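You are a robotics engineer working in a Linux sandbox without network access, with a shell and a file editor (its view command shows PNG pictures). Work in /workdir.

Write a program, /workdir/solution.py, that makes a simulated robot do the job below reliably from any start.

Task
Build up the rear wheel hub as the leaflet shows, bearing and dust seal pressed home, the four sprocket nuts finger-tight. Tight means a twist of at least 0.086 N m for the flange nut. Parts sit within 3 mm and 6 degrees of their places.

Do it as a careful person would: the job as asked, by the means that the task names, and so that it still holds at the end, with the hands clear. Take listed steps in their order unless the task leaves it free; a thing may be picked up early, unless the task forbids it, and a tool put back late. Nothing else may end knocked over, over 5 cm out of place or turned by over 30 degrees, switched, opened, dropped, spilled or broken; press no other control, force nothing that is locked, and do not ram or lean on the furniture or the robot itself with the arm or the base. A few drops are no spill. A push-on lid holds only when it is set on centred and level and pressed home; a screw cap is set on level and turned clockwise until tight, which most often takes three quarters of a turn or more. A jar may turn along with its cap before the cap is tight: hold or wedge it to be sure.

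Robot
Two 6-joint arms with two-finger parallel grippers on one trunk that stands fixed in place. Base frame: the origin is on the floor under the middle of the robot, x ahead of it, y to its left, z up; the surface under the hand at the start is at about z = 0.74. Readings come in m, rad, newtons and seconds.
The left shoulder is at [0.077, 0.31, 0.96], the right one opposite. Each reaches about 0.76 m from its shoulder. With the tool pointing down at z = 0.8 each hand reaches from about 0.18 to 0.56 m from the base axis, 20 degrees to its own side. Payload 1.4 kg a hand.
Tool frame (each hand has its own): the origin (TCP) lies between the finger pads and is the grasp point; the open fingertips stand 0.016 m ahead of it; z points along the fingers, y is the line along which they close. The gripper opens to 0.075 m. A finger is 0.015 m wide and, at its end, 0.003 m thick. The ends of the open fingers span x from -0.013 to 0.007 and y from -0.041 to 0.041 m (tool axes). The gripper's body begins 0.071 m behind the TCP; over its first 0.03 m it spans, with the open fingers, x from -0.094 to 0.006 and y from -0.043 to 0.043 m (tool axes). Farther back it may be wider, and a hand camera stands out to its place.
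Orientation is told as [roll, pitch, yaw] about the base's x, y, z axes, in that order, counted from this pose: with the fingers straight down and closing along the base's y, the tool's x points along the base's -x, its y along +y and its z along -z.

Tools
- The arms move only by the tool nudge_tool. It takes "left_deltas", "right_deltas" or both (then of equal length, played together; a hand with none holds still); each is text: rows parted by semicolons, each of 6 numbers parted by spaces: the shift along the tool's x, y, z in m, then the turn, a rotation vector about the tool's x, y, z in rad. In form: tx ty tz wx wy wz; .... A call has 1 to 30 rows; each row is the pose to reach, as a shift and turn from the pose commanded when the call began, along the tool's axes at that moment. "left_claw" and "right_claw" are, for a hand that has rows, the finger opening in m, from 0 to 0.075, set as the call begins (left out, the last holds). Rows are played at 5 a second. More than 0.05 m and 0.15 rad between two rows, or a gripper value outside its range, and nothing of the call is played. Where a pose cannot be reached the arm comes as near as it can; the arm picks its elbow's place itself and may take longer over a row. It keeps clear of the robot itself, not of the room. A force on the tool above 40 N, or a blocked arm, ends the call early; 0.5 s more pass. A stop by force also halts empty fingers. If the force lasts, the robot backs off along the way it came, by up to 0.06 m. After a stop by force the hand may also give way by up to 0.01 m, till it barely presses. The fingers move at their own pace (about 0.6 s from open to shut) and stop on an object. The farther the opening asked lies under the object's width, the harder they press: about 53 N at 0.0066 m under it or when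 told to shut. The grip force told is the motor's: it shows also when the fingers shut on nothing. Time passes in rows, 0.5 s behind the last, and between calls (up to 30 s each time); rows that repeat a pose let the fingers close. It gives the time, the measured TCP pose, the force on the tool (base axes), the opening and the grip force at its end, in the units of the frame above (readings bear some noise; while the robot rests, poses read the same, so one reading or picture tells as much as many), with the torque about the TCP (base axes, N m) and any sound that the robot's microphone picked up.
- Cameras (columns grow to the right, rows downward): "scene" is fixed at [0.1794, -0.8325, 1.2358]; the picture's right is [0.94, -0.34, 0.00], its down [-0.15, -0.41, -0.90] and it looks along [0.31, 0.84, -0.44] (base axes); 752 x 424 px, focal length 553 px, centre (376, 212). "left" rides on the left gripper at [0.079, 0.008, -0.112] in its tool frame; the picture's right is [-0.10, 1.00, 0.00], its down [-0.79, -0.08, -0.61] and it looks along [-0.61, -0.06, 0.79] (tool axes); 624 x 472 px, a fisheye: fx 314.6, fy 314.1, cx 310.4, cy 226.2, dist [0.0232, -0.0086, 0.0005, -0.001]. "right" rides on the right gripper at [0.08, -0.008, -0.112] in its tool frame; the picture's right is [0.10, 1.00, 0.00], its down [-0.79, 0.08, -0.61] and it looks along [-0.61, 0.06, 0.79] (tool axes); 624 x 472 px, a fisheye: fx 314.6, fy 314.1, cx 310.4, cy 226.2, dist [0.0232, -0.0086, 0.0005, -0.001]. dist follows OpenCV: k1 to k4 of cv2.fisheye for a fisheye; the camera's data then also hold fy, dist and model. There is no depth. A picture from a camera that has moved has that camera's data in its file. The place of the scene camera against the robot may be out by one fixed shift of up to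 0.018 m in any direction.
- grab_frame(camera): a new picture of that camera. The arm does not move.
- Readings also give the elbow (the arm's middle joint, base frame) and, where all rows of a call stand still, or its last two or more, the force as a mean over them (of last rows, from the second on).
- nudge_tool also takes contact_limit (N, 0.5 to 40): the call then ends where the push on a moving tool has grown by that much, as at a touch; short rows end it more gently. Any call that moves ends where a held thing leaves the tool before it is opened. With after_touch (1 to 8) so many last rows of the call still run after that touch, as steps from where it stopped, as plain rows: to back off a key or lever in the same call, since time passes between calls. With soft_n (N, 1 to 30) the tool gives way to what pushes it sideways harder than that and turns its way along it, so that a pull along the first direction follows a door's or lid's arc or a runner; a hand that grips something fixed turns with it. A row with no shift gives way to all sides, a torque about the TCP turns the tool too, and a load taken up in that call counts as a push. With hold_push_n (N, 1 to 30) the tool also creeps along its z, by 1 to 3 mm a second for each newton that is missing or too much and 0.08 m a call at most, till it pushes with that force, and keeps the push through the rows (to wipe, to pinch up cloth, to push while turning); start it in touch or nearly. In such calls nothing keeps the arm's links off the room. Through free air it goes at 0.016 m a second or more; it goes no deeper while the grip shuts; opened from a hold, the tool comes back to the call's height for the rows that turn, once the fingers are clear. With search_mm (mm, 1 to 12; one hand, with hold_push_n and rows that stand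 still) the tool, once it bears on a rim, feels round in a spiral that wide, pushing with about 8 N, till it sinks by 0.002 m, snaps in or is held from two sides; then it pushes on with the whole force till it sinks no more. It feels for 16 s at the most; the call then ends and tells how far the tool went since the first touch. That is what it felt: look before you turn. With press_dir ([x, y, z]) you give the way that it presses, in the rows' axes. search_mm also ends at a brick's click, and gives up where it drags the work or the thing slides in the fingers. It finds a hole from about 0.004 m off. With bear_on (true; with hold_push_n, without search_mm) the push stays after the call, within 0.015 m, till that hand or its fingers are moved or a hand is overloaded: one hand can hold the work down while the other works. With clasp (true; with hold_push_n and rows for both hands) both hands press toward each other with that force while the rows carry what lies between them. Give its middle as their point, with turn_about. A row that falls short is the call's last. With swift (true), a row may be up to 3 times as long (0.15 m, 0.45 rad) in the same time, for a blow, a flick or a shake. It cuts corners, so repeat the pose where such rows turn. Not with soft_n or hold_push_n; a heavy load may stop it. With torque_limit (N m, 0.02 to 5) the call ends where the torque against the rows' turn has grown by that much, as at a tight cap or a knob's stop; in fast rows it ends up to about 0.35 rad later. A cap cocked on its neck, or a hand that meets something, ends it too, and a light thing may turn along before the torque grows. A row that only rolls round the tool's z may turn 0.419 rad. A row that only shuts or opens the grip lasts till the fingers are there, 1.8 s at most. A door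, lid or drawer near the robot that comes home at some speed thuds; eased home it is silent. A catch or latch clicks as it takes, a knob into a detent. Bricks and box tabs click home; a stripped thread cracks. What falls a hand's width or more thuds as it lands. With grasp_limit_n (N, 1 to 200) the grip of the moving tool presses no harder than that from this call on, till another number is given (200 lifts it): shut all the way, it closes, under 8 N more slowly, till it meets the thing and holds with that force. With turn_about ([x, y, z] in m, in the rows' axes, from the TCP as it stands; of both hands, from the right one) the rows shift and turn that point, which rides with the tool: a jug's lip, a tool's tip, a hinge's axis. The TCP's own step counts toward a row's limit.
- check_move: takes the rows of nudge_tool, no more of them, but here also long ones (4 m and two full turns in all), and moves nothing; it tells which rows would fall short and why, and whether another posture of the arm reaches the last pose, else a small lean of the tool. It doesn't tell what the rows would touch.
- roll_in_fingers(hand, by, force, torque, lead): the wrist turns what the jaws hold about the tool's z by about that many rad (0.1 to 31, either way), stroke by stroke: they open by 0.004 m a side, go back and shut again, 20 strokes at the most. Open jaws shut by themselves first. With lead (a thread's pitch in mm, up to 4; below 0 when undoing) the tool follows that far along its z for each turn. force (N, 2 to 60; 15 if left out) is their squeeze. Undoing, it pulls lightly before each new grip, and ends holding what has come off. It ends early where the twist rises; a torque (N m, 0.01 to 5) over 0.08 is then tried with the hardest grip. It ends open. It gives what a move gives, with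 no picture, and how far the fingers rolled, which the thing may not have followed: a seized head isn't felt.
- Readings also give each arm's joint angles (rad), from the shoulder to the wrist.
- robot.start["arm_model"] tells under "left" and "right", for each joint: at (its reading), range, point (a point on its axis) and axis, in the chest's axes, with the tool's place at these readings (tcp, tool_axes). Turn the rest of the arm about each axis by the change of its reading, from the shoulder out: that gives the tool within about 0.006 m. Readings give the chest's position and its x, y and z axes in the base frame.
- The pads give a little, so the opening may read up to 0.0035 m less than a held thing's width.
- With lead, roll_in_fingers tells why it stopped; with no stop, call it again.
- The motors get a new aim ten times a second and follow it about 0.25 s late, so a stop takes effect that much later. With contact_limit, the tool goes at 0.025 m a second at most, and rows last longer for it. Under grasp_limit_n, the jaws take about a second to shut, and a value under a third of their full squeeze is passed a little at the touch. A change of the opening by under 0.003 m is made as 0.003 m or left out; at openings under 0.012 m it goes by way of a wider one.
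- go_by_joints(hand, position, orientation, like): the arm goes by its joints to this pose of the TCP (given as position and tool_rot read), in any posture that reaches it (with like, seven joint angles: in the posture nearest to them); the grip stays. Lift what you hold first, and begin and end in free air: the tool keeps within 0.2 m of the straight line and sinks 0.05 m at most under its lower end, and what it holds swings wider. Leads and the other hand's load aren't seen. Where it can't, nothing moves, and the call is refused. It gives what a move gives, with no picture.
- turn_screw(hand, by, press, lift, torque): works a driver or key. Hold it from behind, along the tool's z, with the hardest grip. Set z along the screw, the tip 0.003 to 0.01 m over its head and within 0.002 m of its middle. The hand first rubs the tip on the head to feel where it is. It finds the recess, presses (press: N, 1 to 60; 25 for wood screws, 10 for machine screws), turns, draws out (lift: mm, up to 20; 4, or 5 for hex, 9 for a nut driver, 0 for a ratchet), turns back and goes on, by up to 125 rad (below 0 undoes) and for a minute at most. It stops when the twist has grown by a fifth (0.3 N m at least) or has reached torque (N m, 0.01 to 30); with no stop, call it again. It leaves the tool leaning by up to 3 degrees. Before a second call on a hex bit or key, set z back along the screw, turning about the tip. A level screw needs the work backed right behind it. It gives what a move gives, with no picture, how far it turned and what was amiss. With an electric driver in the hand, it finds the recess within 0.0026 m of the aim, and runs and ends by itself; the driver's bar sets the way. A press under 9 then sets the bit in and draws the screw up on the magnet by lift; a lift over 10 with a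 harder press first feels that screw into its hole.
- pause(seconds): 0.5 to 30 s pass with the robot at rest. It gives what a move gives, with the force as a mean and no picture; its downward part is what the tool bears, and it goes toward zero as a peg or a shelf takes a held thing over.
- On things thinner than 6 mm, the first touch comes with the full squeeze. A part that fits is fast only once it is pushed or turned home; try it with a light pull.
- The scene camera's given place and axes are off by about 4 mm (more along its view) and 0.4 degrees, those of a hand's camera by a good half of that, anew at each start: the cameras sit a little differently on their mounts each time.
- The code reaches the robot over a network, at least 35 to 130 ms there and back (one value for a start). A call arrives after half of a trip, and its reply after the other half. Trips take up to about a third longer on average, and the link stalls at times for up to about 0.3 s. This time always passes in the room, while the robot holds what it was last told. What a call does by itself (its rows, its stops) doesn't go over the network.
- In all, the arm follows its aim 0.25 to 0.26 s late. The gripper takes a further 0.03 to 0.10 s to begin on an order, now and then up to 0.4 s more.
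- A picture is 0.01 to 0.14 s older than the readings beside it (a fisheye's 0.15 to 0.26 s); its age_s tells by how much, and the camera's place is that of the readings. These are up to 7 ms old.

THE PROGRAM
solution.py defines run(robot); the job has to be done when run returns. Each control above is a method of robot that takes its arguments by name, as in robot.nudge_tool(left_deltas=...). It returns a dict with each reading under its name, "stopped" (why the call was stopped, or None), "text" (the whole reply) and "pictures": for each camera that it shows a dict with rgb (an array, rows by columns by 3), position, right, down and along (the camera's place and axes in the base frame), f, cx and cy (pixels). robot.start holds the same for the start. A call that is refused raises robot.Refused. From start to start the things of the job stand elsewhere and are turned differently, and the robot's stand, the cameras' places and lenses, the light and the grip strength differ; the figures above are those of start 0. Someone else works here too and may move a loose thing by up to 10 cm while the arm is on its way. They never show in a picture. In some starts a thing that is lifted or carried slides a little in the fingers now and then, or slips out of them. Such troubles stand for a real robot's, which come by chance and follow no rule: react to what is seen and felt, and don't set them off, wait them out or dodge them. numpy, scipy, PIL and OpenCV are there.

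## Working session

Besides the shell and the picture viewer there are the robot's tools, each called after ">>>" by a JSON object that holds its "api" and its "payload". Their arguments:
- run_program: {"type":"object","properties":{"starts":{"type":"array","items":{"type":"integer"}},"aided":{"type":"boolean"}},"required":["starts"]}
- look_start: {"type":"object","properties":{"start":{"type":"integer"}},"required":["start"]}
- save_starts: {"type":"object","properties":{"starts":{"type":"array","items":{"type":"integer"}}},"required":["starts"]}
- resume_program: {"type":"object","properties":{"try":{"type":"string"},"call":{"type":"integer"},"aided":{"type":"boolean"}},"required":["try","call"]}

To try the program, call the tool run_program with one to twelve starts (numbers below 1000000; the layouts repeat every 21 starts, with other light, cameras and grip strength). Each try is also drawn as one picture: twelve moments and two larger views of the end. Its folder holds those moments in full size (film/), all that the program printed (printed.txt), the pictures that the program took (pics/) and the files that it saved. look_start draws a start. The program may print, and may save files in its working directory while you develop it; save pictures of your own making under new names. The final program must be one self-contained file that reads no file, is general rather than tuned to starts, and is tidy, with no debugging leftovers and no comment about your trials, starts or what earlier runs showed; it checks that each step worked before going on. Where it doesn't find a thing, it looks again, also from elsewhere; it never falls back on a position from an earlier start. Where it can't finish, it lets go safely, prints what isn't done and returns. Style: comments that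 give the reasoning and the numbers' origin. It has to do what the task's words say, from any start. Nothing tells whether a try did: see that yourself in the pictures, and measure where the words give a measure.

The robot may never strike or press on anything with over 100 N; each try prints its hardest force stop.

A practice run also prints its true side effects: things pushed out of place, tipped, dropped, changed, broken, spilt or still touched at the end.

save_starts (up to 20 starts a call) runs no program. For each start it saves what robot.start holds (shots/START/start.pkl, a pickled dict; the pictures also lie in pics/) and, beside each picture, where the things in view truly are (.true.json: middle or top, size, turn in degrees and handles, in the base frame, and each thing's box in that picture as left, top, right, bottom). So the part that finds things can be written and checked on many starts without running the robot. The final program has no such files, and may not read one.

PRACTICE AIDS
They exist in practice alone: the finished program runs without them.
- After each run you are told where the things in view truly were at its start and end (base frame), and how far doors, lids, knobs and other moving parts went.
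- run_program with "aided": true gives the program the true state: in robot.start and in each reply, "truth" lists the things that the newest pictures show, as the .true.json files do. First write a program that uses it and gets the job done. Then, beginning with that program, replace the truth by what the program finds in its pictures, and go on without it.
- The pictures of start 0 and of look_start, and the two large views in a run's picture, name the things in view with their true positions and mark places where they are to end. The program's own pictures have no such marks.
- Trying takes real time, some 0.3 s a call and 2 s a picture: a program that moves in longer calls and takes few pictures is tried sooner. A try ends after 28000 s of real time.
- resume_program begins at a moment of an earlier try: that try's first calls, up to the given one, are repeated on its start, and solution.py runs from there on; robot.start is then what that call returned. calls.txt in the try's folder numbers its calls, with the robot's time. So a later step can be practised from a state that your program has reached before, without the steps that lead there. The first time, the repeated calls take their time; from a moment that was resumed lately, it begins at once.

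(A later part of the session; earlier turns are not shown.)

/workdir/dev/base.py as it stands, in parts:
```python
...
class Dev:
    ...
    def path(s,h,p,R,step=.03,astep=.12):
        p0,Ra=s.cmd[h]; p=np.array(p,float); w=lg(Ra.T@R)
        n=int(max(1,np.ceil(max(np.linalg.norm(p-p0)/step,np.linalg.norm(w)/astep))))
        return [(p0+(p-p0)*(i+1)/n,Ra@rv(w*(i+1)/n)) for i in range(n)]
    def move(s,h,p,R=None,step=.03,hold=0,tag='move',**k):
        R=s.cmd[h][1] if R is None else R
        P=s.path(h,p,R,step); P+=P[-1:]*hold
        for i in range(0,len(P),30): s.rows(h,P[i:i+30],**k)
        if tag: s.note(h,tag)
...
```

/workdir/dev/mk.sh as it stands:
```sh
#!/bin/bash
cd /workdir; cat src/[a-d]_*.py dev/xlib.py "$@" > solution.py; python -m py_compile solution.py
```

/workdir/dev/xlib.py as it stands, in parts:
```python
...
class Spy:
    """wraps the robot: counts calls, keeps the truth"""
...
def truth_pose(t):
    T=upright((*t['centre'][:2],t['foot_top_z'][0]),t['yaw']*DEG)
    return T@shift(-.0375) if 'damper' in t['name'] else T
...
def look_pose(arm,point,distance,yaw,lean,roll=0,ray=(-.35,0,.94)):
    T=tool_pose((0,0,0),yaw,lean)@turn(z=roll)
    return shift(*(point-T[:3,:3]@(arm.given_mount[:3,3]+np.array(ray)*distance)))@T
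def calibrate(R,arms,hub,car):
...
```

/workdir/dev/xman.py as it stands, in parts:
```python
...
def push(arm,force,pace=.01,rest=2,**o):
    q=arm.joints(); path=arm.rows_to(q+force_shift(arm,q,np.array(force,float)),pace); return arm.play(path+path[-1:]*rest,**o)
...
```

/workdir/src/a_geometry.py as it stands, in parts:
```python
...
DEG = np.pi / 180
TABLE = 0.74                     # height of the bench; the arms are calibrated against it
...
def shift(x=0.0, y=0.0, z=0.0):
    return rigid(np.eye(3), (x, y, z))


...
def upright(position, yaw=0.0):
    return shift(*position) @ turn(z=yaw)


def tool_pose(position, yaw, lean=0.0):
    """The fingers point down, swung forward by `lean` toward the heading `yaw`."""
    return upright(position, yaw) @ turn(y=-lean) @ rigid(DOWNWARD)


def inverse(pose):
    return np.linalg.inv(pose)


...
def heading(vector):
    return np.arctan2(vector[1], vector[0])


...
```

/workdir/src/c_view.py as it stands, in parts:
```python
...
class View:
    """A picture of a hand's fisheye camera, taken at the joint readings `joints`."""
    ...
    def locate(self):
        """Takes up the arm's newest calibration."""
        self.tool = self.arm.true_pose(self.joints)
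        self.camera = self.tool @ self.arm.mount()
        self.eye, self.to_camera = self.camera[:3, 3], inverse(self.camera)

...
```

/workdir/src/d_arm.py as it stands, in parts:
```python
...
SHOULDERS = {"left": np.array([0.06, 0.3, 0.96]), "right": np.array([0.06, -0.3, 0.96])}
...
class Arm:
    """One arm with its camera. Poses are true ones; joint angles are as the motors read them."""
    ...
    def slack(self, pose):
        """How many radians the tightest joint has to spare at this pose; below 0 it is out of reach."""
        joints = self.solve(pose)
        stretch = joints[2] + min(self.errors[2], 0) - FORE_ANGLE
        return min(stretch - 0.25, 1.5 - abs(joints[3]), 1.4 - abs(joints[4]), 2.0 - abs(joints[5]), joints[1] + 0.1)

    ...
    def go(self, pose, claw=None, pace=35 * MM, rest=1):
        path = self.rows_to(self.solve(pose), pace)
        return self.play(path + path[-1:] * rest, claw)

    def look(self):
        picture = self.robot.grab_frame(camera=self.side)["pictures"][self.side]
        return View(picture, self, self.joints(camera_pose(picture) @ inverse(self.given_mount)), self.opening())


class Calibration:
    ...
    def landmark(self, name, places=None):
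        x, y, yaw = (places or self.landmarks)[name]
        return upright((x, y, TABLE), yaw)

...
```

View /workdir/v/m.png

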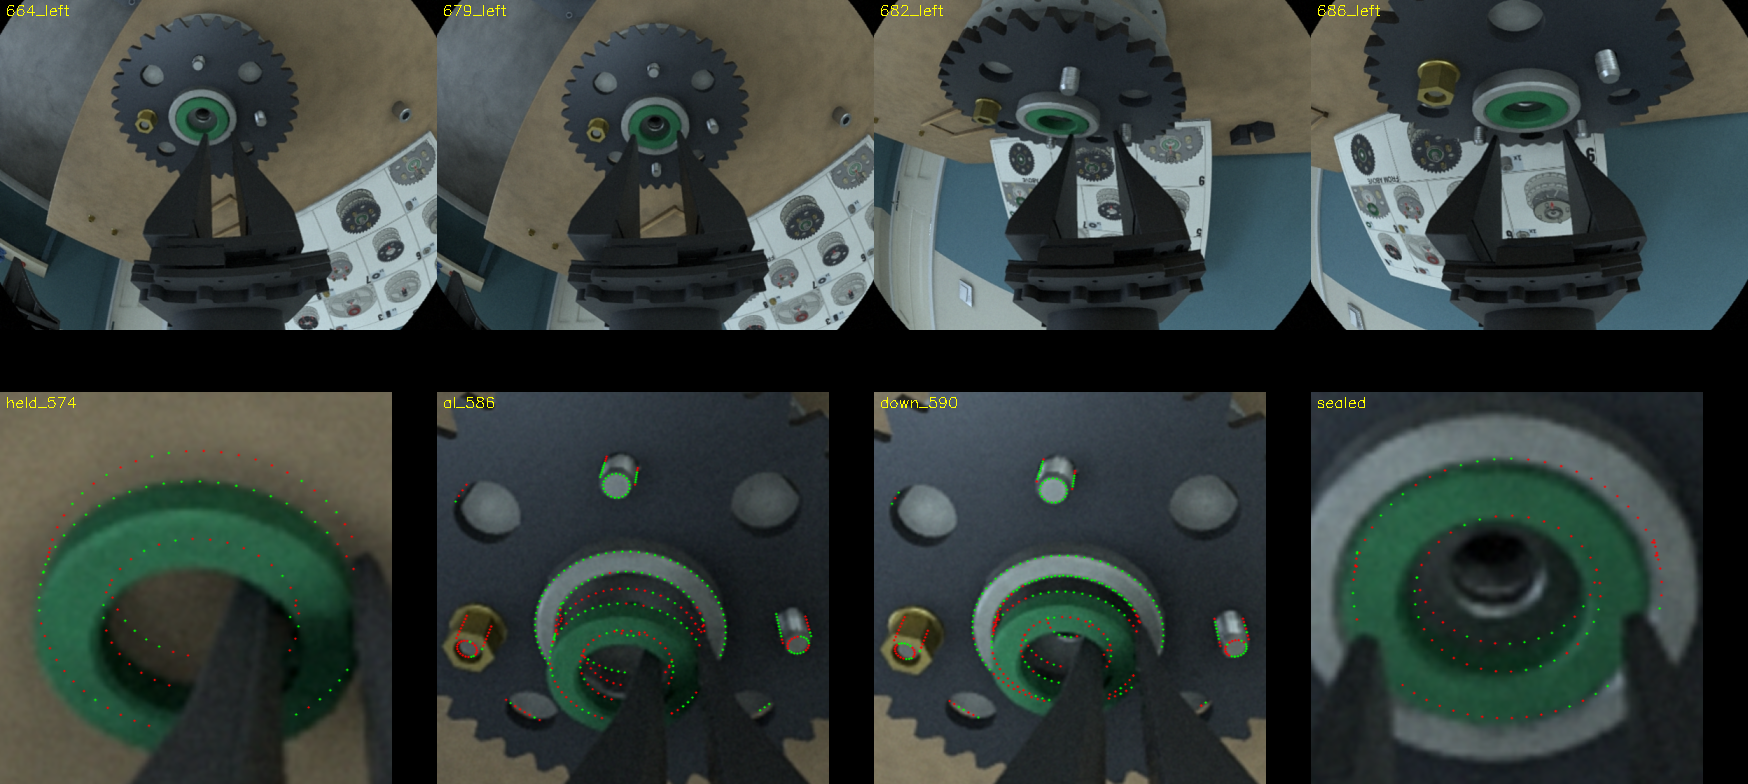

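```bash
cd /workdir
python - <<'E'
import pickle,numpy as np
for i in range(20):
    s=pickle.load(open(f'shots/{i}/start.pkl','rb')); print(i,s['left_position'],s['right_position'],s['left_tool_rot'][2],s['right_tool_rot'][2],s['left_grip_width'])
E
cat shots/0/pics/000_left.json; grep -ho '"name": "[^"]*"' shots/*/pics/*.true.json | sort | uniq -c; grep -h leaflet runs/02*/printed.txt | head -2
```

```text
0 [0.2689, 0.4517, 1.0048] [0.3393, -0.2023, 0.9793] 0.002 0.0 0.075
1 [0.2853, 0.4267, 0.9766] [0.2957, -0.1572, 0.9795] 0.0 -0.002 0.0751
2 [0.283, 0.4336, 0.9784] [0.2385, -0.489, 0.9785] 0.004 0.0 0.075
3 [0.2537, 0.475, 1.0233] [0.2737, -0.4501, 1.027] 0.004 -0.002 0.0751
4 [0.2852, 0.4273, 1.0176] [0.2329, -0.4949, 0.9793] 0.002 -0.001 0.075
5 [0.2766, 0.4426, 1.0264] [0.3374, -0.206, 0.9794] 0.0 0.0 0.0751
6 [0.3058, 0.3836, 0.9971] [0.2898, -0.2645, 1.0282] 0.003 -0.002 0.075
7 [0.2731, 0.4431, 0.9769] [0.309, -0.1288, 0.9806] 0.0 0.004 0.0751
8 [0.2433, 0.4817, 1.0202] [0.3081, -0.1303, 0.9805] 0.002 0.004 0.075
9 [0.3207, 0.1018, 0.9795] [0.3024, -0.1346, 0.98] -0.002 0.004 0.0751
10 [0.29, 0.4155, 0.9782] [0.312, -0.243, 1.0015] 0.003 0.0 0.0751
11 [0.2731, 0.4452, 0.977] [0.2982, -0.1477, 0.9796] 0.002 0.003 0.075
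12 [0.3006, 0.397, 0.979] [0.2885, -0.2698, 0.9804] 0.003 -0.002 0.0749
13 [0.2645, 0.4616, 0.9793] [0.2584, -0.4678, 0.981] 0.003 0.0 0.0749
14 [0.2891, 0.4206, 1.0003] [0.2954, -0.1587, 1.0309] 0.004 0.0 0.075
15 [0.2631, 0.4585, 0.9788] [0.3049, -0.1433, 0.9825] 0.002 0.002 0.075
16 [0.2727, 0.4471, 0.9791] [0.2919, -0.1628, 0.9803] 0.007 -0.002 0.0749
17 [0.326, 0.2252, 0.9791] [0.283, -0.433, 0.9974] 0.0 -0.002 0.0749
18 [0.2947, 0.4084, 0.9775] [0.3298, -0.2169, 0.9806] 0.0 0.0 0.0751
19 [0.2774, 0.4416, 0.9781] [0.3024, -0.1459, 0.9798] 0.002 0.0 0.075
{"position": [0.1896, 0.4567, 1.1176], "right": [0.0963, 0.9952, 0.021], "down": [0.7913, -0.0894, 0.6049], "along": [0.6039, -0.0415, -0.796], "f": 314.6, "cx": 310.4, "cy": 226.2, "fy": 314.1, "dist": [0.0232, -0.0086, 0.0005, -0.001], "model": "fisheye", "age_s": 0.192}     60 "name": "black distance tube"
     60 "name": "chain sprocket"
    237 "name": "flange nut"
     60 "name": "green dust seal"
     60 "name": "rear wheel hub"
    240 "name": "rubber damper"
     57 "name": "silver axle collar"
     60 "name": "sprocket carrier"
     60 "name": "wheel bearing"
```

```bash
cd /workdir; cat > dev/x14.py <<'E'
def run(robot):
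    R=Spy(robot); readings=dict(robot.start); arms=[Arm(R,s,readings) for s in SHOULDERS]; log=[]; truth={}
    home=lambda arm:tool_pose((.25,.42*np.sign(SHOULDERS[arm.side][1]),.98),0)
    def shot(arm,tag):
        v=arm.look(); log.append(dict(tag=tag,v=v,raw=(v.camera,v.tool),truth=R.seen))
    for arm in arms: arm.go(home(arm),claw=.075)
    for arm in arms:
        s=np.sign(SHOULDERS[arm.side][1]); arm.go(tool_pose((.32,.17*s,1.0),-.55*s),rest=4); shot(arm,'first'); arm.go(home(arm))
    import io,contextlib
    with contextlib.redirect_stdout(io.StringIO()): cal=calibrate(R,arms,[truth_pose(t) for t in R.truth if 'hub' in t['name']][0],None)
    for arm in arms:
        s=np.sign(SHOULDERS[arm.side][1])
        for x,y in ((.42,.40),(.64,.40),(.64,.10),(.42,.10)):
            p=np.array([x,y*s,TABLE])
            for lean in np.arange(0,.9,.1):
                P=look_pose(arm,p,.3+.1*lean,heading(p-SHOULDERS[arm.side]),lean)
                if arm.slack(P)>.1 and P[0,3]<.54: break
            arm.go(P,rest=4); shot(arm,'survey')
        arm.go(home(arm))
    out=[]
    for l in log:
        v=l.pop('v'); v.locate(); out.append(dict(l,rgb=v.rgb,camera=v.camera,tool=v.tool,opening=v.opening,side=v.arm.side,focal=v.focal,centre=v.centre,bend=v.bend))
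    pickle.dump(dict(views=out,hub=cal.landmark('hub')),open('survey.pkl','wb'))
E
dev/mk.sh dev/x14.py
```

```text
(no output)
```

>>> {"api": "run_program", "payload": {"starts": [0,1,2,3,4,5,6,7,8,9,13,19], "aided": true}}

```text
start 0: the program ran to its end; ended at 123 s after 70 calls; force stops 0; side effects: none; picture: runs/028_start0/film.png
truly, at the start (base frame, m): rear wheel hub middle [0.508, -0.075, 0.771], turned -90.0 degrees; black distance tube middle [0.596, 0.179, 0.757], turned 103.0 degrees; rubber damper middle [0.36, -0.022, 0.751], turned 45.0 degrees; rubber damper middle [0.44, 0.303, 0.751], turned -37.0 degrees; rubber damper middle [0.588, 0.266, 0.751], turned -96.0 degrees; rubber damper middle [0.492, 0.192, 0.751], turned 77.0 degrees; sprocket carrier middle [0.383, -0.255, 0.761], turned -160.0 degrees; chain sprocket middle [0.574, -0.279, 0.752], turned -68.0 degrees; silver axle collar middle [0.619, -0.077, 0.751], turned 1.0 degrees; wheel bearing middle [0.407, 0.089, 0.746], turned 108.0 degrees; green dust seal middle [0.534, 0.118, 0.744], turned -27.0 degrees; flange nut middle [0.623, -0.032, 0.746], turned 98.0 degrees; flange nut middle [0.401, -0.134, 0.746], turned 1.0 degrees; flange nut middle [0.663, -0.138, 0.746], turned 136.0 degrees; flange nut middle [0.443, -0.374, 0.746], turned -75.0 degrees
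truly, at the end (base frame, m): rear wheel hub middle [0.508, -0.075, 0.771], turned -90.0 degrees; black distance tube middle [0.596, 0.179, 0.757], turned 103.0 degrees; rubber damper middle [0.36, -0.022, 0.751], turned 45.0 degrees; rubber damper middle [0.44, 0.303, 0.751], turned -37.0 degrees; rubber damper middle [0.588, 0.266, 0.751], turned -96.0 degrees; rubber damper middle [0.492, 0.192, 0.751], turned 77.0 degrees; sprocket carrier middle [0.383, -0.255, 0.761], turned -160.0 degrees; chain sprocket middle [0.574, -0.279, 0.752], turned -68.0 degrees; silver axle collar middle [0.619, -0.077, 0.751], turned 1.0 degrees; wheel bearing middle [0.407, 0.089, 0.746], turned 108.0 degrees; green dust seal middle [0.534, 0.118, 0.744], turned -27.0 degrees; flange nut middle [0.623, -0.032, 0.746], turned 98.0 degrees; flange nut middle [0.401, -0.134, 0.746], turned 1.0 degrees; flange nut middle [0.663, -0.138, 0.746], turned 136.0 degrees; flange nut middle [0.443, -0.374, 0.746], turned -75.0 degrees

start 1: the program ran to its end; ended at 120 s after 70 calls; force stops 0; side effects: none; picture: runs/028_start1/film.png
truly, at the start (base frame, m): rear wheel hub middle [0.521, 0.034, 0.771], turned -78.0 degrees; black distance tube middle [0.593, 0.425, 0.757], turned -112.0 degrees; rubber damper middle [0.681, 0.281, 0.751], turned 113.0 degrees; rubber damper middle [0.461, 0.378, 0.751], turned -100.0 degrees; rubber damper middle [0.574, 0.218, 0.751], turned -31.0 degrees; rubber damper middle [0.379, 0.303, 0.751], turned 126.0 degrees; sprocket carrier middle [0.553, -0.446, 0.761], turned -38.0 degrees; chain sprocket middle [0.572, -0.225, 0.752], turned -65.0 degrees; wheel bearing middle [0.345, -0.14, 0.746], turned 74.0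 degrees; green dust seal middle [0.385, 0.142, 0.744], turned -129.0 degrees; flange nut middle [0.422, -0.252, 0.746], turned -15.0 degrees; flange nut middle [0.411, -0.344, 0.746], turned -28.0 degrees; flange nut middle [0.393, -0.145, 0.746], turned 106.0 degrees; flange nut middle [0.367, -0.293, 0.746], turned 66.0 degrees
truly, at the end (base frame, m): rear wheel hub middle [0.521, 0.034, 0.771], turned -78.0 degrees; black distance tube middle [0.593, 0.425, 0.757], turned -112.0 degrees; rubber damper middle [0.681, 0.281, 0.751], turned 113.0 degrees; rubber damper middle [0.461, 0.378, 0.751], turned -100.0 degrees; rubber damper middle [0.574, 0.218, 0.751], turned -31.0 degrees; rubber damper middle [0.379, 0.303, 0.751], turned 126.0 degrees; sprocket carrier middle [0.553, -0.446, 0.761], turned -38.0 degrees; chain sprocket middle [0.572, -0.225, 0.752], turned -65.0 degrees; silver axle collar middle [0.646, 0.121, 0.751], turned 52.0 degrees; wheel bearing middle [0.345, -0.14, 0.746], turned 74.0 degrees; green dust seal middle [0.385, 0.142, 0.744], turned -129.0 degrees; flange nut middle [0.422, -0.252, 0.746], turned -15.0 degrees; flange nut middle [0.411, -0.344, 0.746], turned -28.0 degrees; flange nut middle [0.393, -0.145, 0.746], turned 106.0 degrees; flange nut middle [0.367, -0.293, 0.746], turned 66.0 degrees

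start 2: the program ran to its end; ended at 116 s after 70 calls; force stops 0; side effects: none; picture: runs/028_start2/film.png
truly, at the start (base frame, m): rear wheel hub middle [0.55, -0.037, 0.771], turned 75.0 degrees; black distance tube middle [0.425, -0.118, 0.757], turned -39.0 degrees; rubber damper middle [0.539, 0.143, 0.751], turned -64.0 degrees; rubber damper middle [0.408, 0.24, 0.751], turned -116.0 degrees; rubber damper middle [0.71, 0.139, 0.751], turned -166.0 degrees; rubber damper middle [0.612, 0.241, 0.751], turned 137.0 degrees; sprocket carrier middle [0.485, -0.26, 0.761], turned -86.0 degrees; chain sprocket middle [0.654, -0.28, 0.752], turned -77.0 degrees; silver axle collar middle [0.623, 0.109, 0.751], turned 10.0 degrees; wheel bearing middle [0.434, 0.122, 0.746], turned 176.0 degrees; green dust seal middle [0.399, -0.036, 0.744], turned 143.0 degrees; flange nut middle [0.703, -0.476, 0.746], turned -3.0 degrees; flange nut middle [0.506, -0.432, 0.746], turned 85.0 degrees; flange nut middle [0.491, -0.533, 0.746], turned 161.0 degrees; flange nut middle [0.391, -0.178, 0.746], turned 130.0 degrees
truly, at the end (base frame, m): rear wheel hub middle [0.55, -0.037, 0.771], turned 75.0 degrees; black distance tube middle [0.425, -0.118, 0.757], turned -39.0 degrees; rubber damper middle [0.539, 0.143, 0.751], turned -64.0 degrees; rubber damper middle [0.408, 0.24, 0.751], turned -116.0 degrees; rubber damper middle [0.71, 0.139, 0.751], turned -166.0 degrees; rubber damper middle [0.612, 0.241, 0.751], turned 137.0 degrees; sprocket carrier middle [0.485, -0.26, 0.761], turned -86.0 degrees; chain sprocket middle [0.654, -0.28, 0.752], turned -77.0 degrees; silver axle collar middle [0.623, 0.109, 0.751], turned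 10.0 degrees; wheel bearing middle [0.434, 0.122, 0.746], turned 176.0 degrees; green dust seal middle [0.399, -0.036, 0.744], turned 143.0 degrees; flange nut middle [0.703, -0.476, 0.746], turned -3.0 degrees; flange nut middle [0.506, -0.432, 0.746], turned 85.0 degrees; flange nut middle [0.491, -0.533, 0.746], turned 161.0 degrees; flange nut middle [0.391, -0.178, 0.746], turned 130.0 degrees

start 3: the program ran to its end; ended at 120 s after 70 calls; force stops 0; side effects: none; picture: runs/028_start3/film.png
truly, at the start (base frame, m): rear wheel hub middle [0.648, 0.052, 0.771], turned -172.0 degrees; black distance tube middle [0.511, 0.258, 0.757], turned 60.0 degrees; rubber damper middle [0.687, 0.421, 0.751], turned 26.0 degrees; rubber damper middle [0.513, 0.17, 0.751], turned 8.0 degrees; rubber damper middle [0.606, 0.227, 0.751], turned -144.0 degrees; rubber damper middle [0.556, 0.368, 0.751], turned 145.0 degrees; sprocket carrier middle [0.468, -0.155, 0.761], turned 86.0 degrees; chain sprocket middle [0.663, -0.239, 0.75], turned -74.0 degrees; silver axle collar middle [0.743, 0.25, 0.751], turned 21.0 degrees; wheel bearing middle [0.475, 0.077, 0.746], turned -12.0 degrees; green dust seal middle [0.441, 0.205, 0.744], turned 75.0 degrees; flange nut middle [0.528, -0.248, 0.746], turned 128.0 degrees; flange nut middle [0.464, 0.018, 0.746], turned -167.0 degrees; flange nut middle [0.535, -0.349, 0.746], turned -96.0 degrees
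truly, at the end (base frame, m): rear wheel hub middle [0.648, 0.052, 0.771], turned -172.0 degrees; black distance tube middle [0.511, 0.258, 0.757], turned 60.0 degrees; rubber damper middle [0.687, 0.421, 0.751], turned 26.0 degrees; rubber damper middle [0.513, 0.17, 0.751], turned 8.0 degrees; rubber damper middle [0.606, 0.227, 0.751], turned -144.0 degrees; rubber damper middle [0.556, 0.368, 0.751], turned 145.0 degrees; sprocket carrier middle [0.468, -0.155, 0.761], turned 86.0 degrees; chain sprocket middle [0.663, -0.239, 0.75], turned -74.0 degrees; silver axle collar middle [0.743, 0.25, 0.751], turned 21.0 degrees; wheel bearing middle [0.475, 0.077, 0.746], turned -12.0 degrees; green dust seal middle [0.441, 0.205, 0.744], turned 75.0 degrees; flange nut middle [0.528, -0.248, 0.746], turned 128.0 degrees; flange nut middle [0.464, 0.018, 0.746], turned -167.0 degrees; flange nut middle [0.535, -0.349, 0.746], turned -96.0 degrees

start 4: the program ran to its end; ended at 122 s after 70 calls; force stops 0; side effects: none; picture: runs/028_start4/film.png
truly, at the start (base frame, m): rear wheel hub middle [0.498, -0.128, 0.771], turned -83.0 degrees; black distance tube middle [0.56, -0.011, 0.757], turned 131.0 degrees; rubber damper middle [0.681, 0.054, 0.751], turned 24.0 degrees; rubber damper middle [0.449, 0.233, 0.751], turned 157.0 degrees; rubber damper middle [0.67, -0.111, 0.751], turned 142.0 degrees; rubber damper middle [0.576, 0.207, 0.751], turned -44.0 degrees; sprocket carrier middle [0.439, -0.311, 0.761], turned 23.0 degrees; chain sprocket middle [0.653, -0.325, 0.752], turned -70.0 degrees; silver axle collar middle [0.693, -0.03, 0.751], turned 147.0 degrees; wheel bearing middle [0.532, 0.289, 0.746], turned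 48.0 degrees; green dust seal middle [0.453, 0.093, 0.744], turned -22.0 degrees; flange nut middle [0.37, -0.084, 0.746], turned 70.0 degrees; flange nut middle [0.505, -0.449, 0.746], turned -74.0 degrees; flange nut middle [0.486, -0.533, 0.746], turned 67.0 degrees; flange nut middle [0.504, -0.568, 0.746], turned -82.0 degrees
truly, at the end (base frame, m): rear wheel hub middle [0.498, -0.128, 0.771], turned -83.0 degrees; black distance tube middle [0.56, -0.011, 0.757], turned 131.0 degrees; rubber damper middle [0.681, 0.054, 0.751], turned 24.0 degrees; rubber damper middle [0.449, 0.233, 0.751], turned 157.0 degrees; rubber damper middle [0.67, -0.111, 0.751], turned 142.0 degrees; rubber damper middle [0.576, 0.207, 0.751], turned -44.0 degrees; sprocket carrier middle [0.439, -0.311, 0.761], turned 23.0 degrees; chain sprocket middle [0.653, -0.325, 0.752], turned -70.0 degrees; silver axle collar middle [0.693, -0.03, 0.751], turned 147.0 degrees; wheel bearing middle [0.532, 0.289, 0.746], turned 48.0 degrees; green dust seal middle [0.453, 0.093, 0.744], turned -22.0 degrees; flange nut middle [0.37, -0.084, 0.746], turned 70.0 degrees; flange nut middle [0.505, -0.449, 0.746], turned -74.0 degrees; flange nut middle [0.486, -0.533, 0.746], turned 67.0 degrees; flange nut middle [0.504, -0.568, 0.746], turned -82.0 degrees

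start 5: the program ran to its end; ended at 116 s after 70 calls; force stops 0; side effects: none; picture: runs/028_start5/film.png
truly, at the start (base frame, m): rear wheel hub middle [0.563, 0.045, 0.771], turned -100.0 degrees; black distance tube middle [0.474, 0.208, 0.757], turned 139.0 degrees; rubber damper middle [0.624, 0.205, 0.751], turned 102.0 degrees; rubber damper middle [0.406, 0.164, 0.751], turned 101.0 degrees; rubber damper middle [0.696, 0.095, 0.751], turned 26.0 degrees; rubber damper middle [0.601, 0.433, 0.751], turned -124.0 degrees; sprocket carrier middle [0.479, -0.159, 0.761], turned -100.0 degrees; chain sprocket middle [0.658, -0.178, 0.752], turned -76.0 degrees; silver axle collar middle [0.738, 0.333, 0.751], turned 35.0 degrees; wheel bearing middle [0.431, -0.049, 0.746], turned 113.0 degrees; green dust seal middle [0.396, 0.058, 0.744], turned 120.0 degrees; flange nut middle [0.375, -0.26, 0.746], turned 37.0 degrees; flange nut middle [0.5, -0.335, 0.746], turned -115.0 degrees; flange nut middle [0.464, -0.252, 0.746], turned 73.0 degrees; flange nut middle [0.424, -0.265, 0.746], turned -15.0 degrees
truly, at the end (base frame, m): rear wheel hub middle [0.563, 0.045, 0.771], turned -100.0 degrees; black distance tube middle [0.474, 0.208, 0.757], turned 139.0 degrees; rubber damper middle [0.624, 0.205, 0.751], turned 102.0 degrees; rubber damper middle [0.406, 0.164, 0.751], turned 101.0 degrees; rubber damper middle [0.696, 0.095, 0.751], turned 26.0 degrees; rubber damper middle [0.601, 0.433, 0.751], turned -124.0 degrees; sprocket carrier middle [0.479, -0.159, 0.761], turned -100.0 degrees; chain sprocket middle [0.658, -0.178, 0.752], turned -76.0 degrees; silver axle collar middle [0.738, 0.333, 0.751], turned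 35.0 degrees; wheel bearing middle [0.431, -0.049, 0.746], turned 113.0 degrees; green dust seal middle [0.396, 0.058, 0.744], turned 120.0 degrees; flange nut middle [0.375, -0.26, 0.746], turned 37.0 degrees; flange nut middle [0.5, -0.335, 0.746], turned -115.0 degrees; flange nut middle [0.464, -0.252, 0.746], turned 73.0 degrees; flange nut middle [0.424, -0.265, 0.746], turned -15.0 degrees

start 6: the program ran to its end; ended at 121 s after 70 calls; force stops 0; side effects: none; picture: runs/028_start6/film.png
truly, at the start (base frame, m): rear wheel hub middle [0.583, -0.114, 0.771], turned -94.0 degrees; black distance tube middle [0.366, -0.111, 0.757], turned 47.0 degrees; rubber damper middle [0.45, -0.005, 0.751], turned -163.0 degrees; rubber damper middle [0.428, 0.191, 0.751], turned -27.0 degrees; rubber damper middle [0.565, 0.26, 0.751], turned -85.0 degrees; rubber damper middle [0.668, 0.102, 0.751], turned -152.0 degrees; sprocket carrier middle [0.414, -0.286, 0.761], turned -80.0 degrees; chain sprocket middle [0.653, -0.325, 0.752], turned -70.0 degrees; silver axle collar middle [0.578, 0.096, 0.751], turned -24.0 degrees; wheel bearing middle [0.404, -0.175, 0.746], turned 101.0 degrees; green dust seal middle [0.548, -0.311, 0.744], turned -120.0 degrees; flange nut middle [0.482, -0.427, 0.746], turned -109.0 degrees; flange nut middle [0.402, -0.561, 0.746], turned 136.0 degrees; flange nut middle [0.657, -0.467, 0.746], turned -170.0 degrees; flange nut middle [0.434, -0.389, 0.746], turned 2.0 degrees
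truly, at the end (base frame, m): rear wheel hub middle [0.583, -0.114, 0.771], turned -94.0 degrees; black distance tube middle [0.366, -0.111, 0.757], turned 47.0 degrees; rubber damper middle [0.45, -0.005, 0.751], turned -163.0 degrees; rubber damper middle [0.428, 0.191, 0.751], turned -27.0 degrees; rubber damper middle [0.565, 0.26, 0.751], turned -85.0 degrees; rubber damper middle [0.668, 0.102, 0.751], turned -152.0 degrees; sprocket carrier middle [0.414, -0.286, 0.761], turned -80.0 degrees; chain sprocket middle [0.653, -0.325, 0.752], turned -70.0 degrees; silver axle collar middle [0.578, 0.096, 0.751], turned -24.0 degrees; wheel bearing middle [0.404, -0.175, 0.746], turned 101.0 degrees; green dust seal middle [0.548, -0.311, 0.744], turned -120.0 degrees; flange nut middle [0.482, -0.427, 0.746], turned -109.0 degrees; flange nut middle [0.402, -0.561, 0.746], turned 136.0 degrees; flange nut middle [0.657, -0.467, 0.746], turned -170.0 degrees; flange nut middle [0.434, -0.389, 0.746], turned 2.0 degrees

start 7: the program ran to its end; ended at 116 s after 70 calls; force stops 0; side effects: none; picture: runs/028_start7/film.png
truly, at the start (base frame, m): rear wheel hub middle [0.456, 0.002, 0.771], turned -49.0 degrees; black distance tube middle [0.651, 0.215, 0.757], turned 11.0 degrees; rubber damper middle [0.426, 0.172, 0.751], turned -13.0 degrees; rubber damper middle [0.524, 0.166, 0.751], turned -96.0 degrees; rubber damper middle [0.413, 0.34, 0.751], turned -56.0 degrees; rubber damper middle [0.53, 0.293, 0.751], turned 18.0 degrees; sprocket carrier middle [0.419, -0.186, 0.761], turned -91.0 degrees; chain sprocket middle [0.601, -0.226, 0.752], turned -74.0 degrees; silver axle collar middle [0.341, 0.247, 0.751],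 turned 116.0 degrees; wheel bearing middle [0.344, 0.165, 0.746], turned 66.0 degrees; green dust seal middle [0.638, -0.009, 0.744], turned 171.0 degrees; flange nut middle [0.309, -0.195, 0.746], turned -132.0 degrees; flange nut middle [0.489, -0.392, 0.746], turned 112.0 degrees; flange nut middle [0.669, -0.371, 0.746], turned 69.0 degrees; flange nut middle [0.491, -0.345, 0.746], turned -158.0 degrees
truly, at the end (base frame, m): rear wheel hub middle [0.456, 0.002, 0.771], turned -49.0 degrees; black distance tube middle [0.651, 0.215, 0.757], turned 11.0 degrees; rubber damper middle [0.426, 0.172, 0.751], turned -13.0 degrees; rubber damper middle [0.524, 0.166, 0.751], turned -96.0 degrees; rubber damper middle [0.413, 0.34, 0.751], turned -56.0 degrees; rubber damper middle [0.53, 0.293, 0.751], turned 18.0 degrees; sprocket carrier middle [0.419, -0.186, 0.761], turned -91.0 degrees; chain sprocket middle [0.601, -0.226, 0.752], turned -74.0 degrees; silver axle collar middle [0.341, 0.247, 0.751], turned 116.0 degrees; wheel bearing middle [0.344, 0.165, 0.746], turned 66.0 degrees; green dust seal middle [0.638, -0.009, 0.744], turned 171.0 degrees; flange nut middle [0.309, -0.195, 0.746], turned -132.0 degrees; flange nut middle [0.489, -0.392, 0.746], turned 112.0 degrees; flange nut middle [0.669, -0.371, 0.746], turned 69.0 degrees; flange nut middle [0.491, -0.345, 0.746], turned -158.0 degrees

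start 8: the program ran to its end; ended at 115 s after 70 calls; force stops 0; side effects: none; picture: runs/028_start8/film.png
truly, at the start (base frame, m): rear wheel hub middle [0.408, 0.049, 0.771], turned 76.0 degrees; black distance tube middle [0.423, 0.186, 0.757], turned 95.0 degrees; rubber damper middle [0.599, 0.015, 0.751], turned 154.0 degrees; rubber damper middle [0.515, 0.297, 0.751], turned -38.0 degrees; rubber damper middle [0.401, 0.263, 0.751], turned -138.0 degrees; rubber damper middle [0.432, 0.401, 0.751], turned 84.0 degrees; sprocket carrier middle [0.405, -0.147, 0.761], turned -116.0 degrees; chain sprocket middle [0.607, -0.18, 0.752], turned -76.0 degrees; silver axle collar middle [0.609, 0.217, 0.751], turned -43.0 degrees; wheel bearing middle [0.339, 0.361, 0.746], turned 94.0 degrees; green dust seal middle [0.559, 0.115, 0.744], turned -140.0 degrees; flange nut middle [0.581, -0.308, 0.746], turned 69.0 degrees; flange nut middle [0.337, -0.383, 0.746], turned 22.0 degrees; flange nut middle [0.529, 0.031, 0.746], turned -83.0 degrees; flange nut middle [0.515, -0.316, 0.746], turned -1.0 degrees
truly, at the end (base frame, m): rear wheel hub middle [0.408, 0.049, 0.771], turned 76.0 degrees; black distance tube middle [0.423, 0.186, 0.757], turned 95.0 degrees; rubber damper middle [0.599, 0.015, 0.751], turned 154.0 degrees; rubber damper middle [0.515, 0.297, 0.751], turned -38.0 degrees; rubber damper middle [0.401, 0.263, 0.751], turned -138.0 degrees; rubber damper middle [0.432, 0.401, 0.751], turned 84.0 degrees; sprocket carrier middle [0.405, -0.147, 0.761], turned -116.0 degrees; chain sprocket middle [0.607, -0.18, 0.752], turned -76.0 degrees; silver axle collar middle [0.609, 0.217, 0.751], turned -43.0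 degrees; wheel bearing middle [0.339, 0.361, 0.746], turned 94.0 degrees; green dust seal middle [0.559, 0.115, 0.744], turned -140.0 degrees; flange nut middle [0.581, -0.308, 0.746], turned 69.0 degrees; flange nut middle [0.337, -0.383, 0.746], turned 22.0 degrees; flange nut middle [0.529, 0.031, 0.746], turned -83.0 degrees; flange nut middle [0.515, -0.316, 0.746], turned -1.0 degrees

start 9: the program ran to its end; ended at 116 s after 70 calls; force stops 0; side effects: none; picture: runs/028_start9/film.png
truly, at the start (base frame, m): rear wheel hub middle [0.492, 0.044, 0.771], turned -77.0 degrees; black distance tube middle [0.5, 0.329, 0.757], turned -3.0 degrees; rubber damper middle [0.413, 0.34, 0.751], turned -30.0 degrees; rubber damper middle [0.511, 0.264, 0.751], turned 13.0 degrees; rubber damper middle [0.304, 0.1, 0.751], turned -17.0 degrees; rubber damper middle [0.589, 0.341, 0.751], turned -16.0 degrees; sprocket carrier middle [0.369, -0.232, 0.761], turned -2.0 degrees; chain sprocket middle [0.576, -0.163, 0.752], turned -71.0 degrees; silver axle collar middle [0.592, 0.162, 0.751], turned -18.0 degrees; wheel bearing middle [0.425, 0.22, 0.746], turned 38.0 degrees; green dust seal middle [0.632, 0.039, 0.744], turned 80.0 degrees; flange nut middle [0.352, -0.023, 0.746], turned 39.0 degrees; flange nut middle [0.493, -0.35, 0.746], turned 142.0 degrees; flange nut middle [0.393, -0.336, 0.746], turned -130.0 degrees; flange nut middle [0.413, -0.119, 0.746], turned -59.0 degrees
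truly, at the end (base frame, m): rear wheel hub middle [0.492, 0.044, 0.771], turned -77.0 degrees; black distance tube middle [0.5, 0.329, 0.757], turned -3.0 degrees; rubber damper middle [0.413, 0.34, 0.751], turned -30.0 degrees; rubber damper middle [0.511, 0.264, 0.751], turned 13.0 degrees; rubber damper middle [0.304, 0.1, 0.751], turned -17.0 degrees; rubber damper middle [0.589, 0.341, 0.751], turned -16.0 degrees; sprocket carrier middle [0.369, -0.232, 0.761], turned -2.0 degrees; chain sprocket middle [0.576, -0.163, 0.752], turned -71.0 degrees; silver axle collar middle [0.592, 0.162, 0.751], turned -18.0 degrees; wheel bearing middle [0.425, 0.22, 0.746], turned 38.0 degrees; green dust seal middle [0.632, 0.039, 0.744], turned 80.0 degrees; flange nut middle [0.352, -0.023, 0.746], turned 39.0 degrees; flange nut middle [0.493, -0.35, 0.746], turned 142.0 degrees; flange nut middle [0.393, -0.336, 0.746], turned -130.0 degrees; flange nut middle [0.413, -0.119, 0.746], turned -59.0 degrees

start 13: the program ran to its end; ended at 115 s after 70 calls; force stops 0; side effects: none; picture: runs/028_start13/film.png
truly, at the start (base frame, m): rear wheel hub middle [0.671, 0.026, 0.771], turned -178.0 degrees; black distance tube middle [0.447, 0.062, 0.757], turned -25.0 degrees; rubber damper middle [0.539, 0.187, 0.751], turned -172.0 degrees; rubber damper middle [0.477, 0.268, 0.751], turned -82.0 degrees; rubber damper middle [0.693, 0.194, 0.751], turned 100.0 degrees; rubber damper middle [0.756, 0.315, 0.751], turned -160.0 degrees; sprocket carrier middle [0.525, -0.174, 0.761], turned -87.0 degrees; chain sprocket middle [0.703, -0.175, 0.752], turned -70.0 degrees; silver axle collar middle [0.615, 0.317, 0.751], turned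 51.0 degrees; wheel bearing middle [0.448, 0.116, 0.746], turned 55.0 degrees; green dust seal middle [0.498, 0.009, 0.744], turned 0.0 degrees; flange nut middle [0.459, -0.065, 0.746], turned -103.0 degrees; flange nut middle [0.455, -0.309, 0.746], turned 27.0 degrees; flange nut middle [0.498, -0.077, 0.746], turned -84.0 degrees; flange nut middle [0.525, -0.32, 0.746], turned -148.0 degrees
truly, at the end (base frame, m): rear wheel hub middle [0.671, 0.026, 0.771], turned -178.0 degrees; black distance tube middle [0.447, 0.062, 0.757], turned -25.0 degrees; rubber damper middle [0.539, 0.187, 0.751], turned -172.0 degrees; rubber damper middle [0.477, 0.268, 0.751], turned -82.0 degrees; rubber damper middle [0.693, 0.194, 0.751], turned 100.0 degrees; rubber damper middle [0.756, 0.315, 0.751], turned -160.0 degrees; sprocket carrier middle [0.525, -0.174, 0.761], turned -87.0 degrees; chain sprocket middle [0.703, -0.175, 0.752], turned -70.0 degrees; silver axle collar middle [0.615, 0.317, 0.751], turned 51.0 degrees; wheel bearing middle [0.448, 0.116, 0.746], turned 55.0 degrees; green dust seal middle [0.498, 0.009, 0.744], turned 0.0 degrees; flange nut middle [0.459, -0.065, 0.746], turned -103.0 degrees; flange nut middle [0.455, -0.309, 0.746], turned 27.0 degrees; flange nut middle [0.498, -0.077, 0.746], turned -84.0 degrees; flange nut middle [0.525, -0.32, 0.746], turned -148.0 degrees

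start 19: the program ran to its end; ended at 120 s after 70 calls; force stops 0; side effects: none; picture: runs/028_start19/film.png
truly, at the start (base frame, m): rear wheel hub middle [0.407, -0.015, 0.771], turned 0.0 degrees; black distance tube middle [0.483, 0.241, 0.757], turned -138.0 degrees; rubber damper middle [0.397, 0.28, 0.751], turned -27.0 degrees; rubber damper middle [0.742, 0.263, 0.751], turned 23.0 degrees; rubber damper middle [0.539, 0.121, 0.751], turned 96.0 degrees; rubber damper middle [0.543, -0.009, 0.751], turned 16.0 degrees; sprocket carrier middle [0.417, -0.23, 0.761], turned -71.0 degrees; chain sprocket middle [0.603, -0.225, 0.752], turned -70.0 degrees; silver axle collar middle [0.608, 0.148, 0.751], turned 170.0 degrees; wheel bearing middle [0.433, 0.13, 0.746], turned 49.0 degrees; green dust seal middle [0.652, -0.017, 0.744], turned -64.0 degrees; flange nut middle [0.408, -0.356, 0.746], turned 152.0 degrees; flange nut middle [0.471, -0.443, 0.746], turned 110.0 degrees; flange nut middle [0.591, -0.387, 0.746], turned 75.0 degrees; flange nut middle [0.405, -0.43, 0.746], turned 59.0 degrees
truly, at the end (base frame, m): rear wheel hub middle [0.407, -0.015, 0.771], turned 0.0 degrees; black distance tube middle [0.483, 0.241, 0.757], turned -138.0 degrees; rubber damper middle [0.397, 0.28, 0.751], turned -27.0 degrees; rubber damper middle [0.742, 0.263, 0.751], turned 23.0 degrees; rubber damper middle [0.539, 0.121, 0.751], turned 96.0 degrees; rubber damper middle [0.543, -0.009, 0.751], turned 16.0 degrees; sprocket carrier middle [0.417, -0.23, 0.761], turned -71.0 degrees; chain sprocket middle [0.603, -0.225, 0.752], turned -70.0 degrees; silver axle collar middle [0.608, 0.148, 0.751], turned 170.0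 degrees; wheel bearing middle [0.433, 0.13, 0.746], turned 49.0 degrees; green dust seal middle [0.652, -0.017, 0.744], turned -64.0 degrees; flange nut middle [0.408, -0.356, 0.746], turned 152.0 degrees; flange nut middle [0.471, -0.443, 0.746], turned 110.0 degrees; flange nut middle [0.591, -0.387, 0.746], turned 75.0 degrees; flange nut middle [0.405, -0.43, 0.746], turned 59.0 degrees
```

```bash
cd /workdir
cat > dev/off.py <<'E'
import sys,glob,pickle,time; sys.path.insert(0,'/workdir/dev')
exec(''.join(open(f).read() for f in sorted(glob.glob('/workdir/src/[a-z]_*.py'))))
np.set_printoptions(precision=4,suppress=True,linewidth=200)
class FakeArm:
    def __init__(s,cam,tool,side): s.cam,s.tool,s.side=cam,tool,side
    def true_pose(s,q): return s.tool
    def mount(s): return inverse(s.tool)@s.cam
def mkview(l,raw=False):
    cam,tool=l['raw'] if raw else (l['camera'],l['tool'])
    return View(dict(rgb=l['rgb'],f=l['focal'][0],fy=l['focal'][1],cx=l['centre'][0],cy=l['centre'][1],dist=l['bend'][:4][::-1]),FakeArm(cam,tool,l['side']),None,l['opening'])
def sheet(ims,cols,name='/workdir/v/m.png',size=None):
    if size: ims=[cv2.resize(i,(size,size*i.shape[0]//i.shape[1]),interpolation=cv2.INTER_AREA) for i in ims]
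    while len(ims)%cols: ims.append(ims[0]*0)
    cv2.imwrite(name,np.vstack([np.hstack(ims[i:i+cols]) for i in range(0,len(ims),cols)]))
SURV=[0,1,2,3,4,5,6,7,8,9,13,19]
def surv(i): return pickle.load(open(f'/workdir/runs/028_start{i}/survey.pkl','rb'))
def truth_pose(t):
    T=upright((*t['centre'][:2],t['foot_top_z'][0]),t['yaw']*DEG)
    return T@shift(-.0375) if 'damper' in t['name'] else T
E
cd dev; python - <<'E'
from off import *
ims=[l['rgb'][...,::-1] for l in surv(4)['views']]+[surv(i)['views'][k]['rgb'][...,::-1] for i,k in ((0,0),(1,5),(2,4),(3,7),(5,1),(6,9),(7,4),(8,8),(9,0),(13,1))]
sheet(ims,5,size=390)
E
```

```text
(no output)
```

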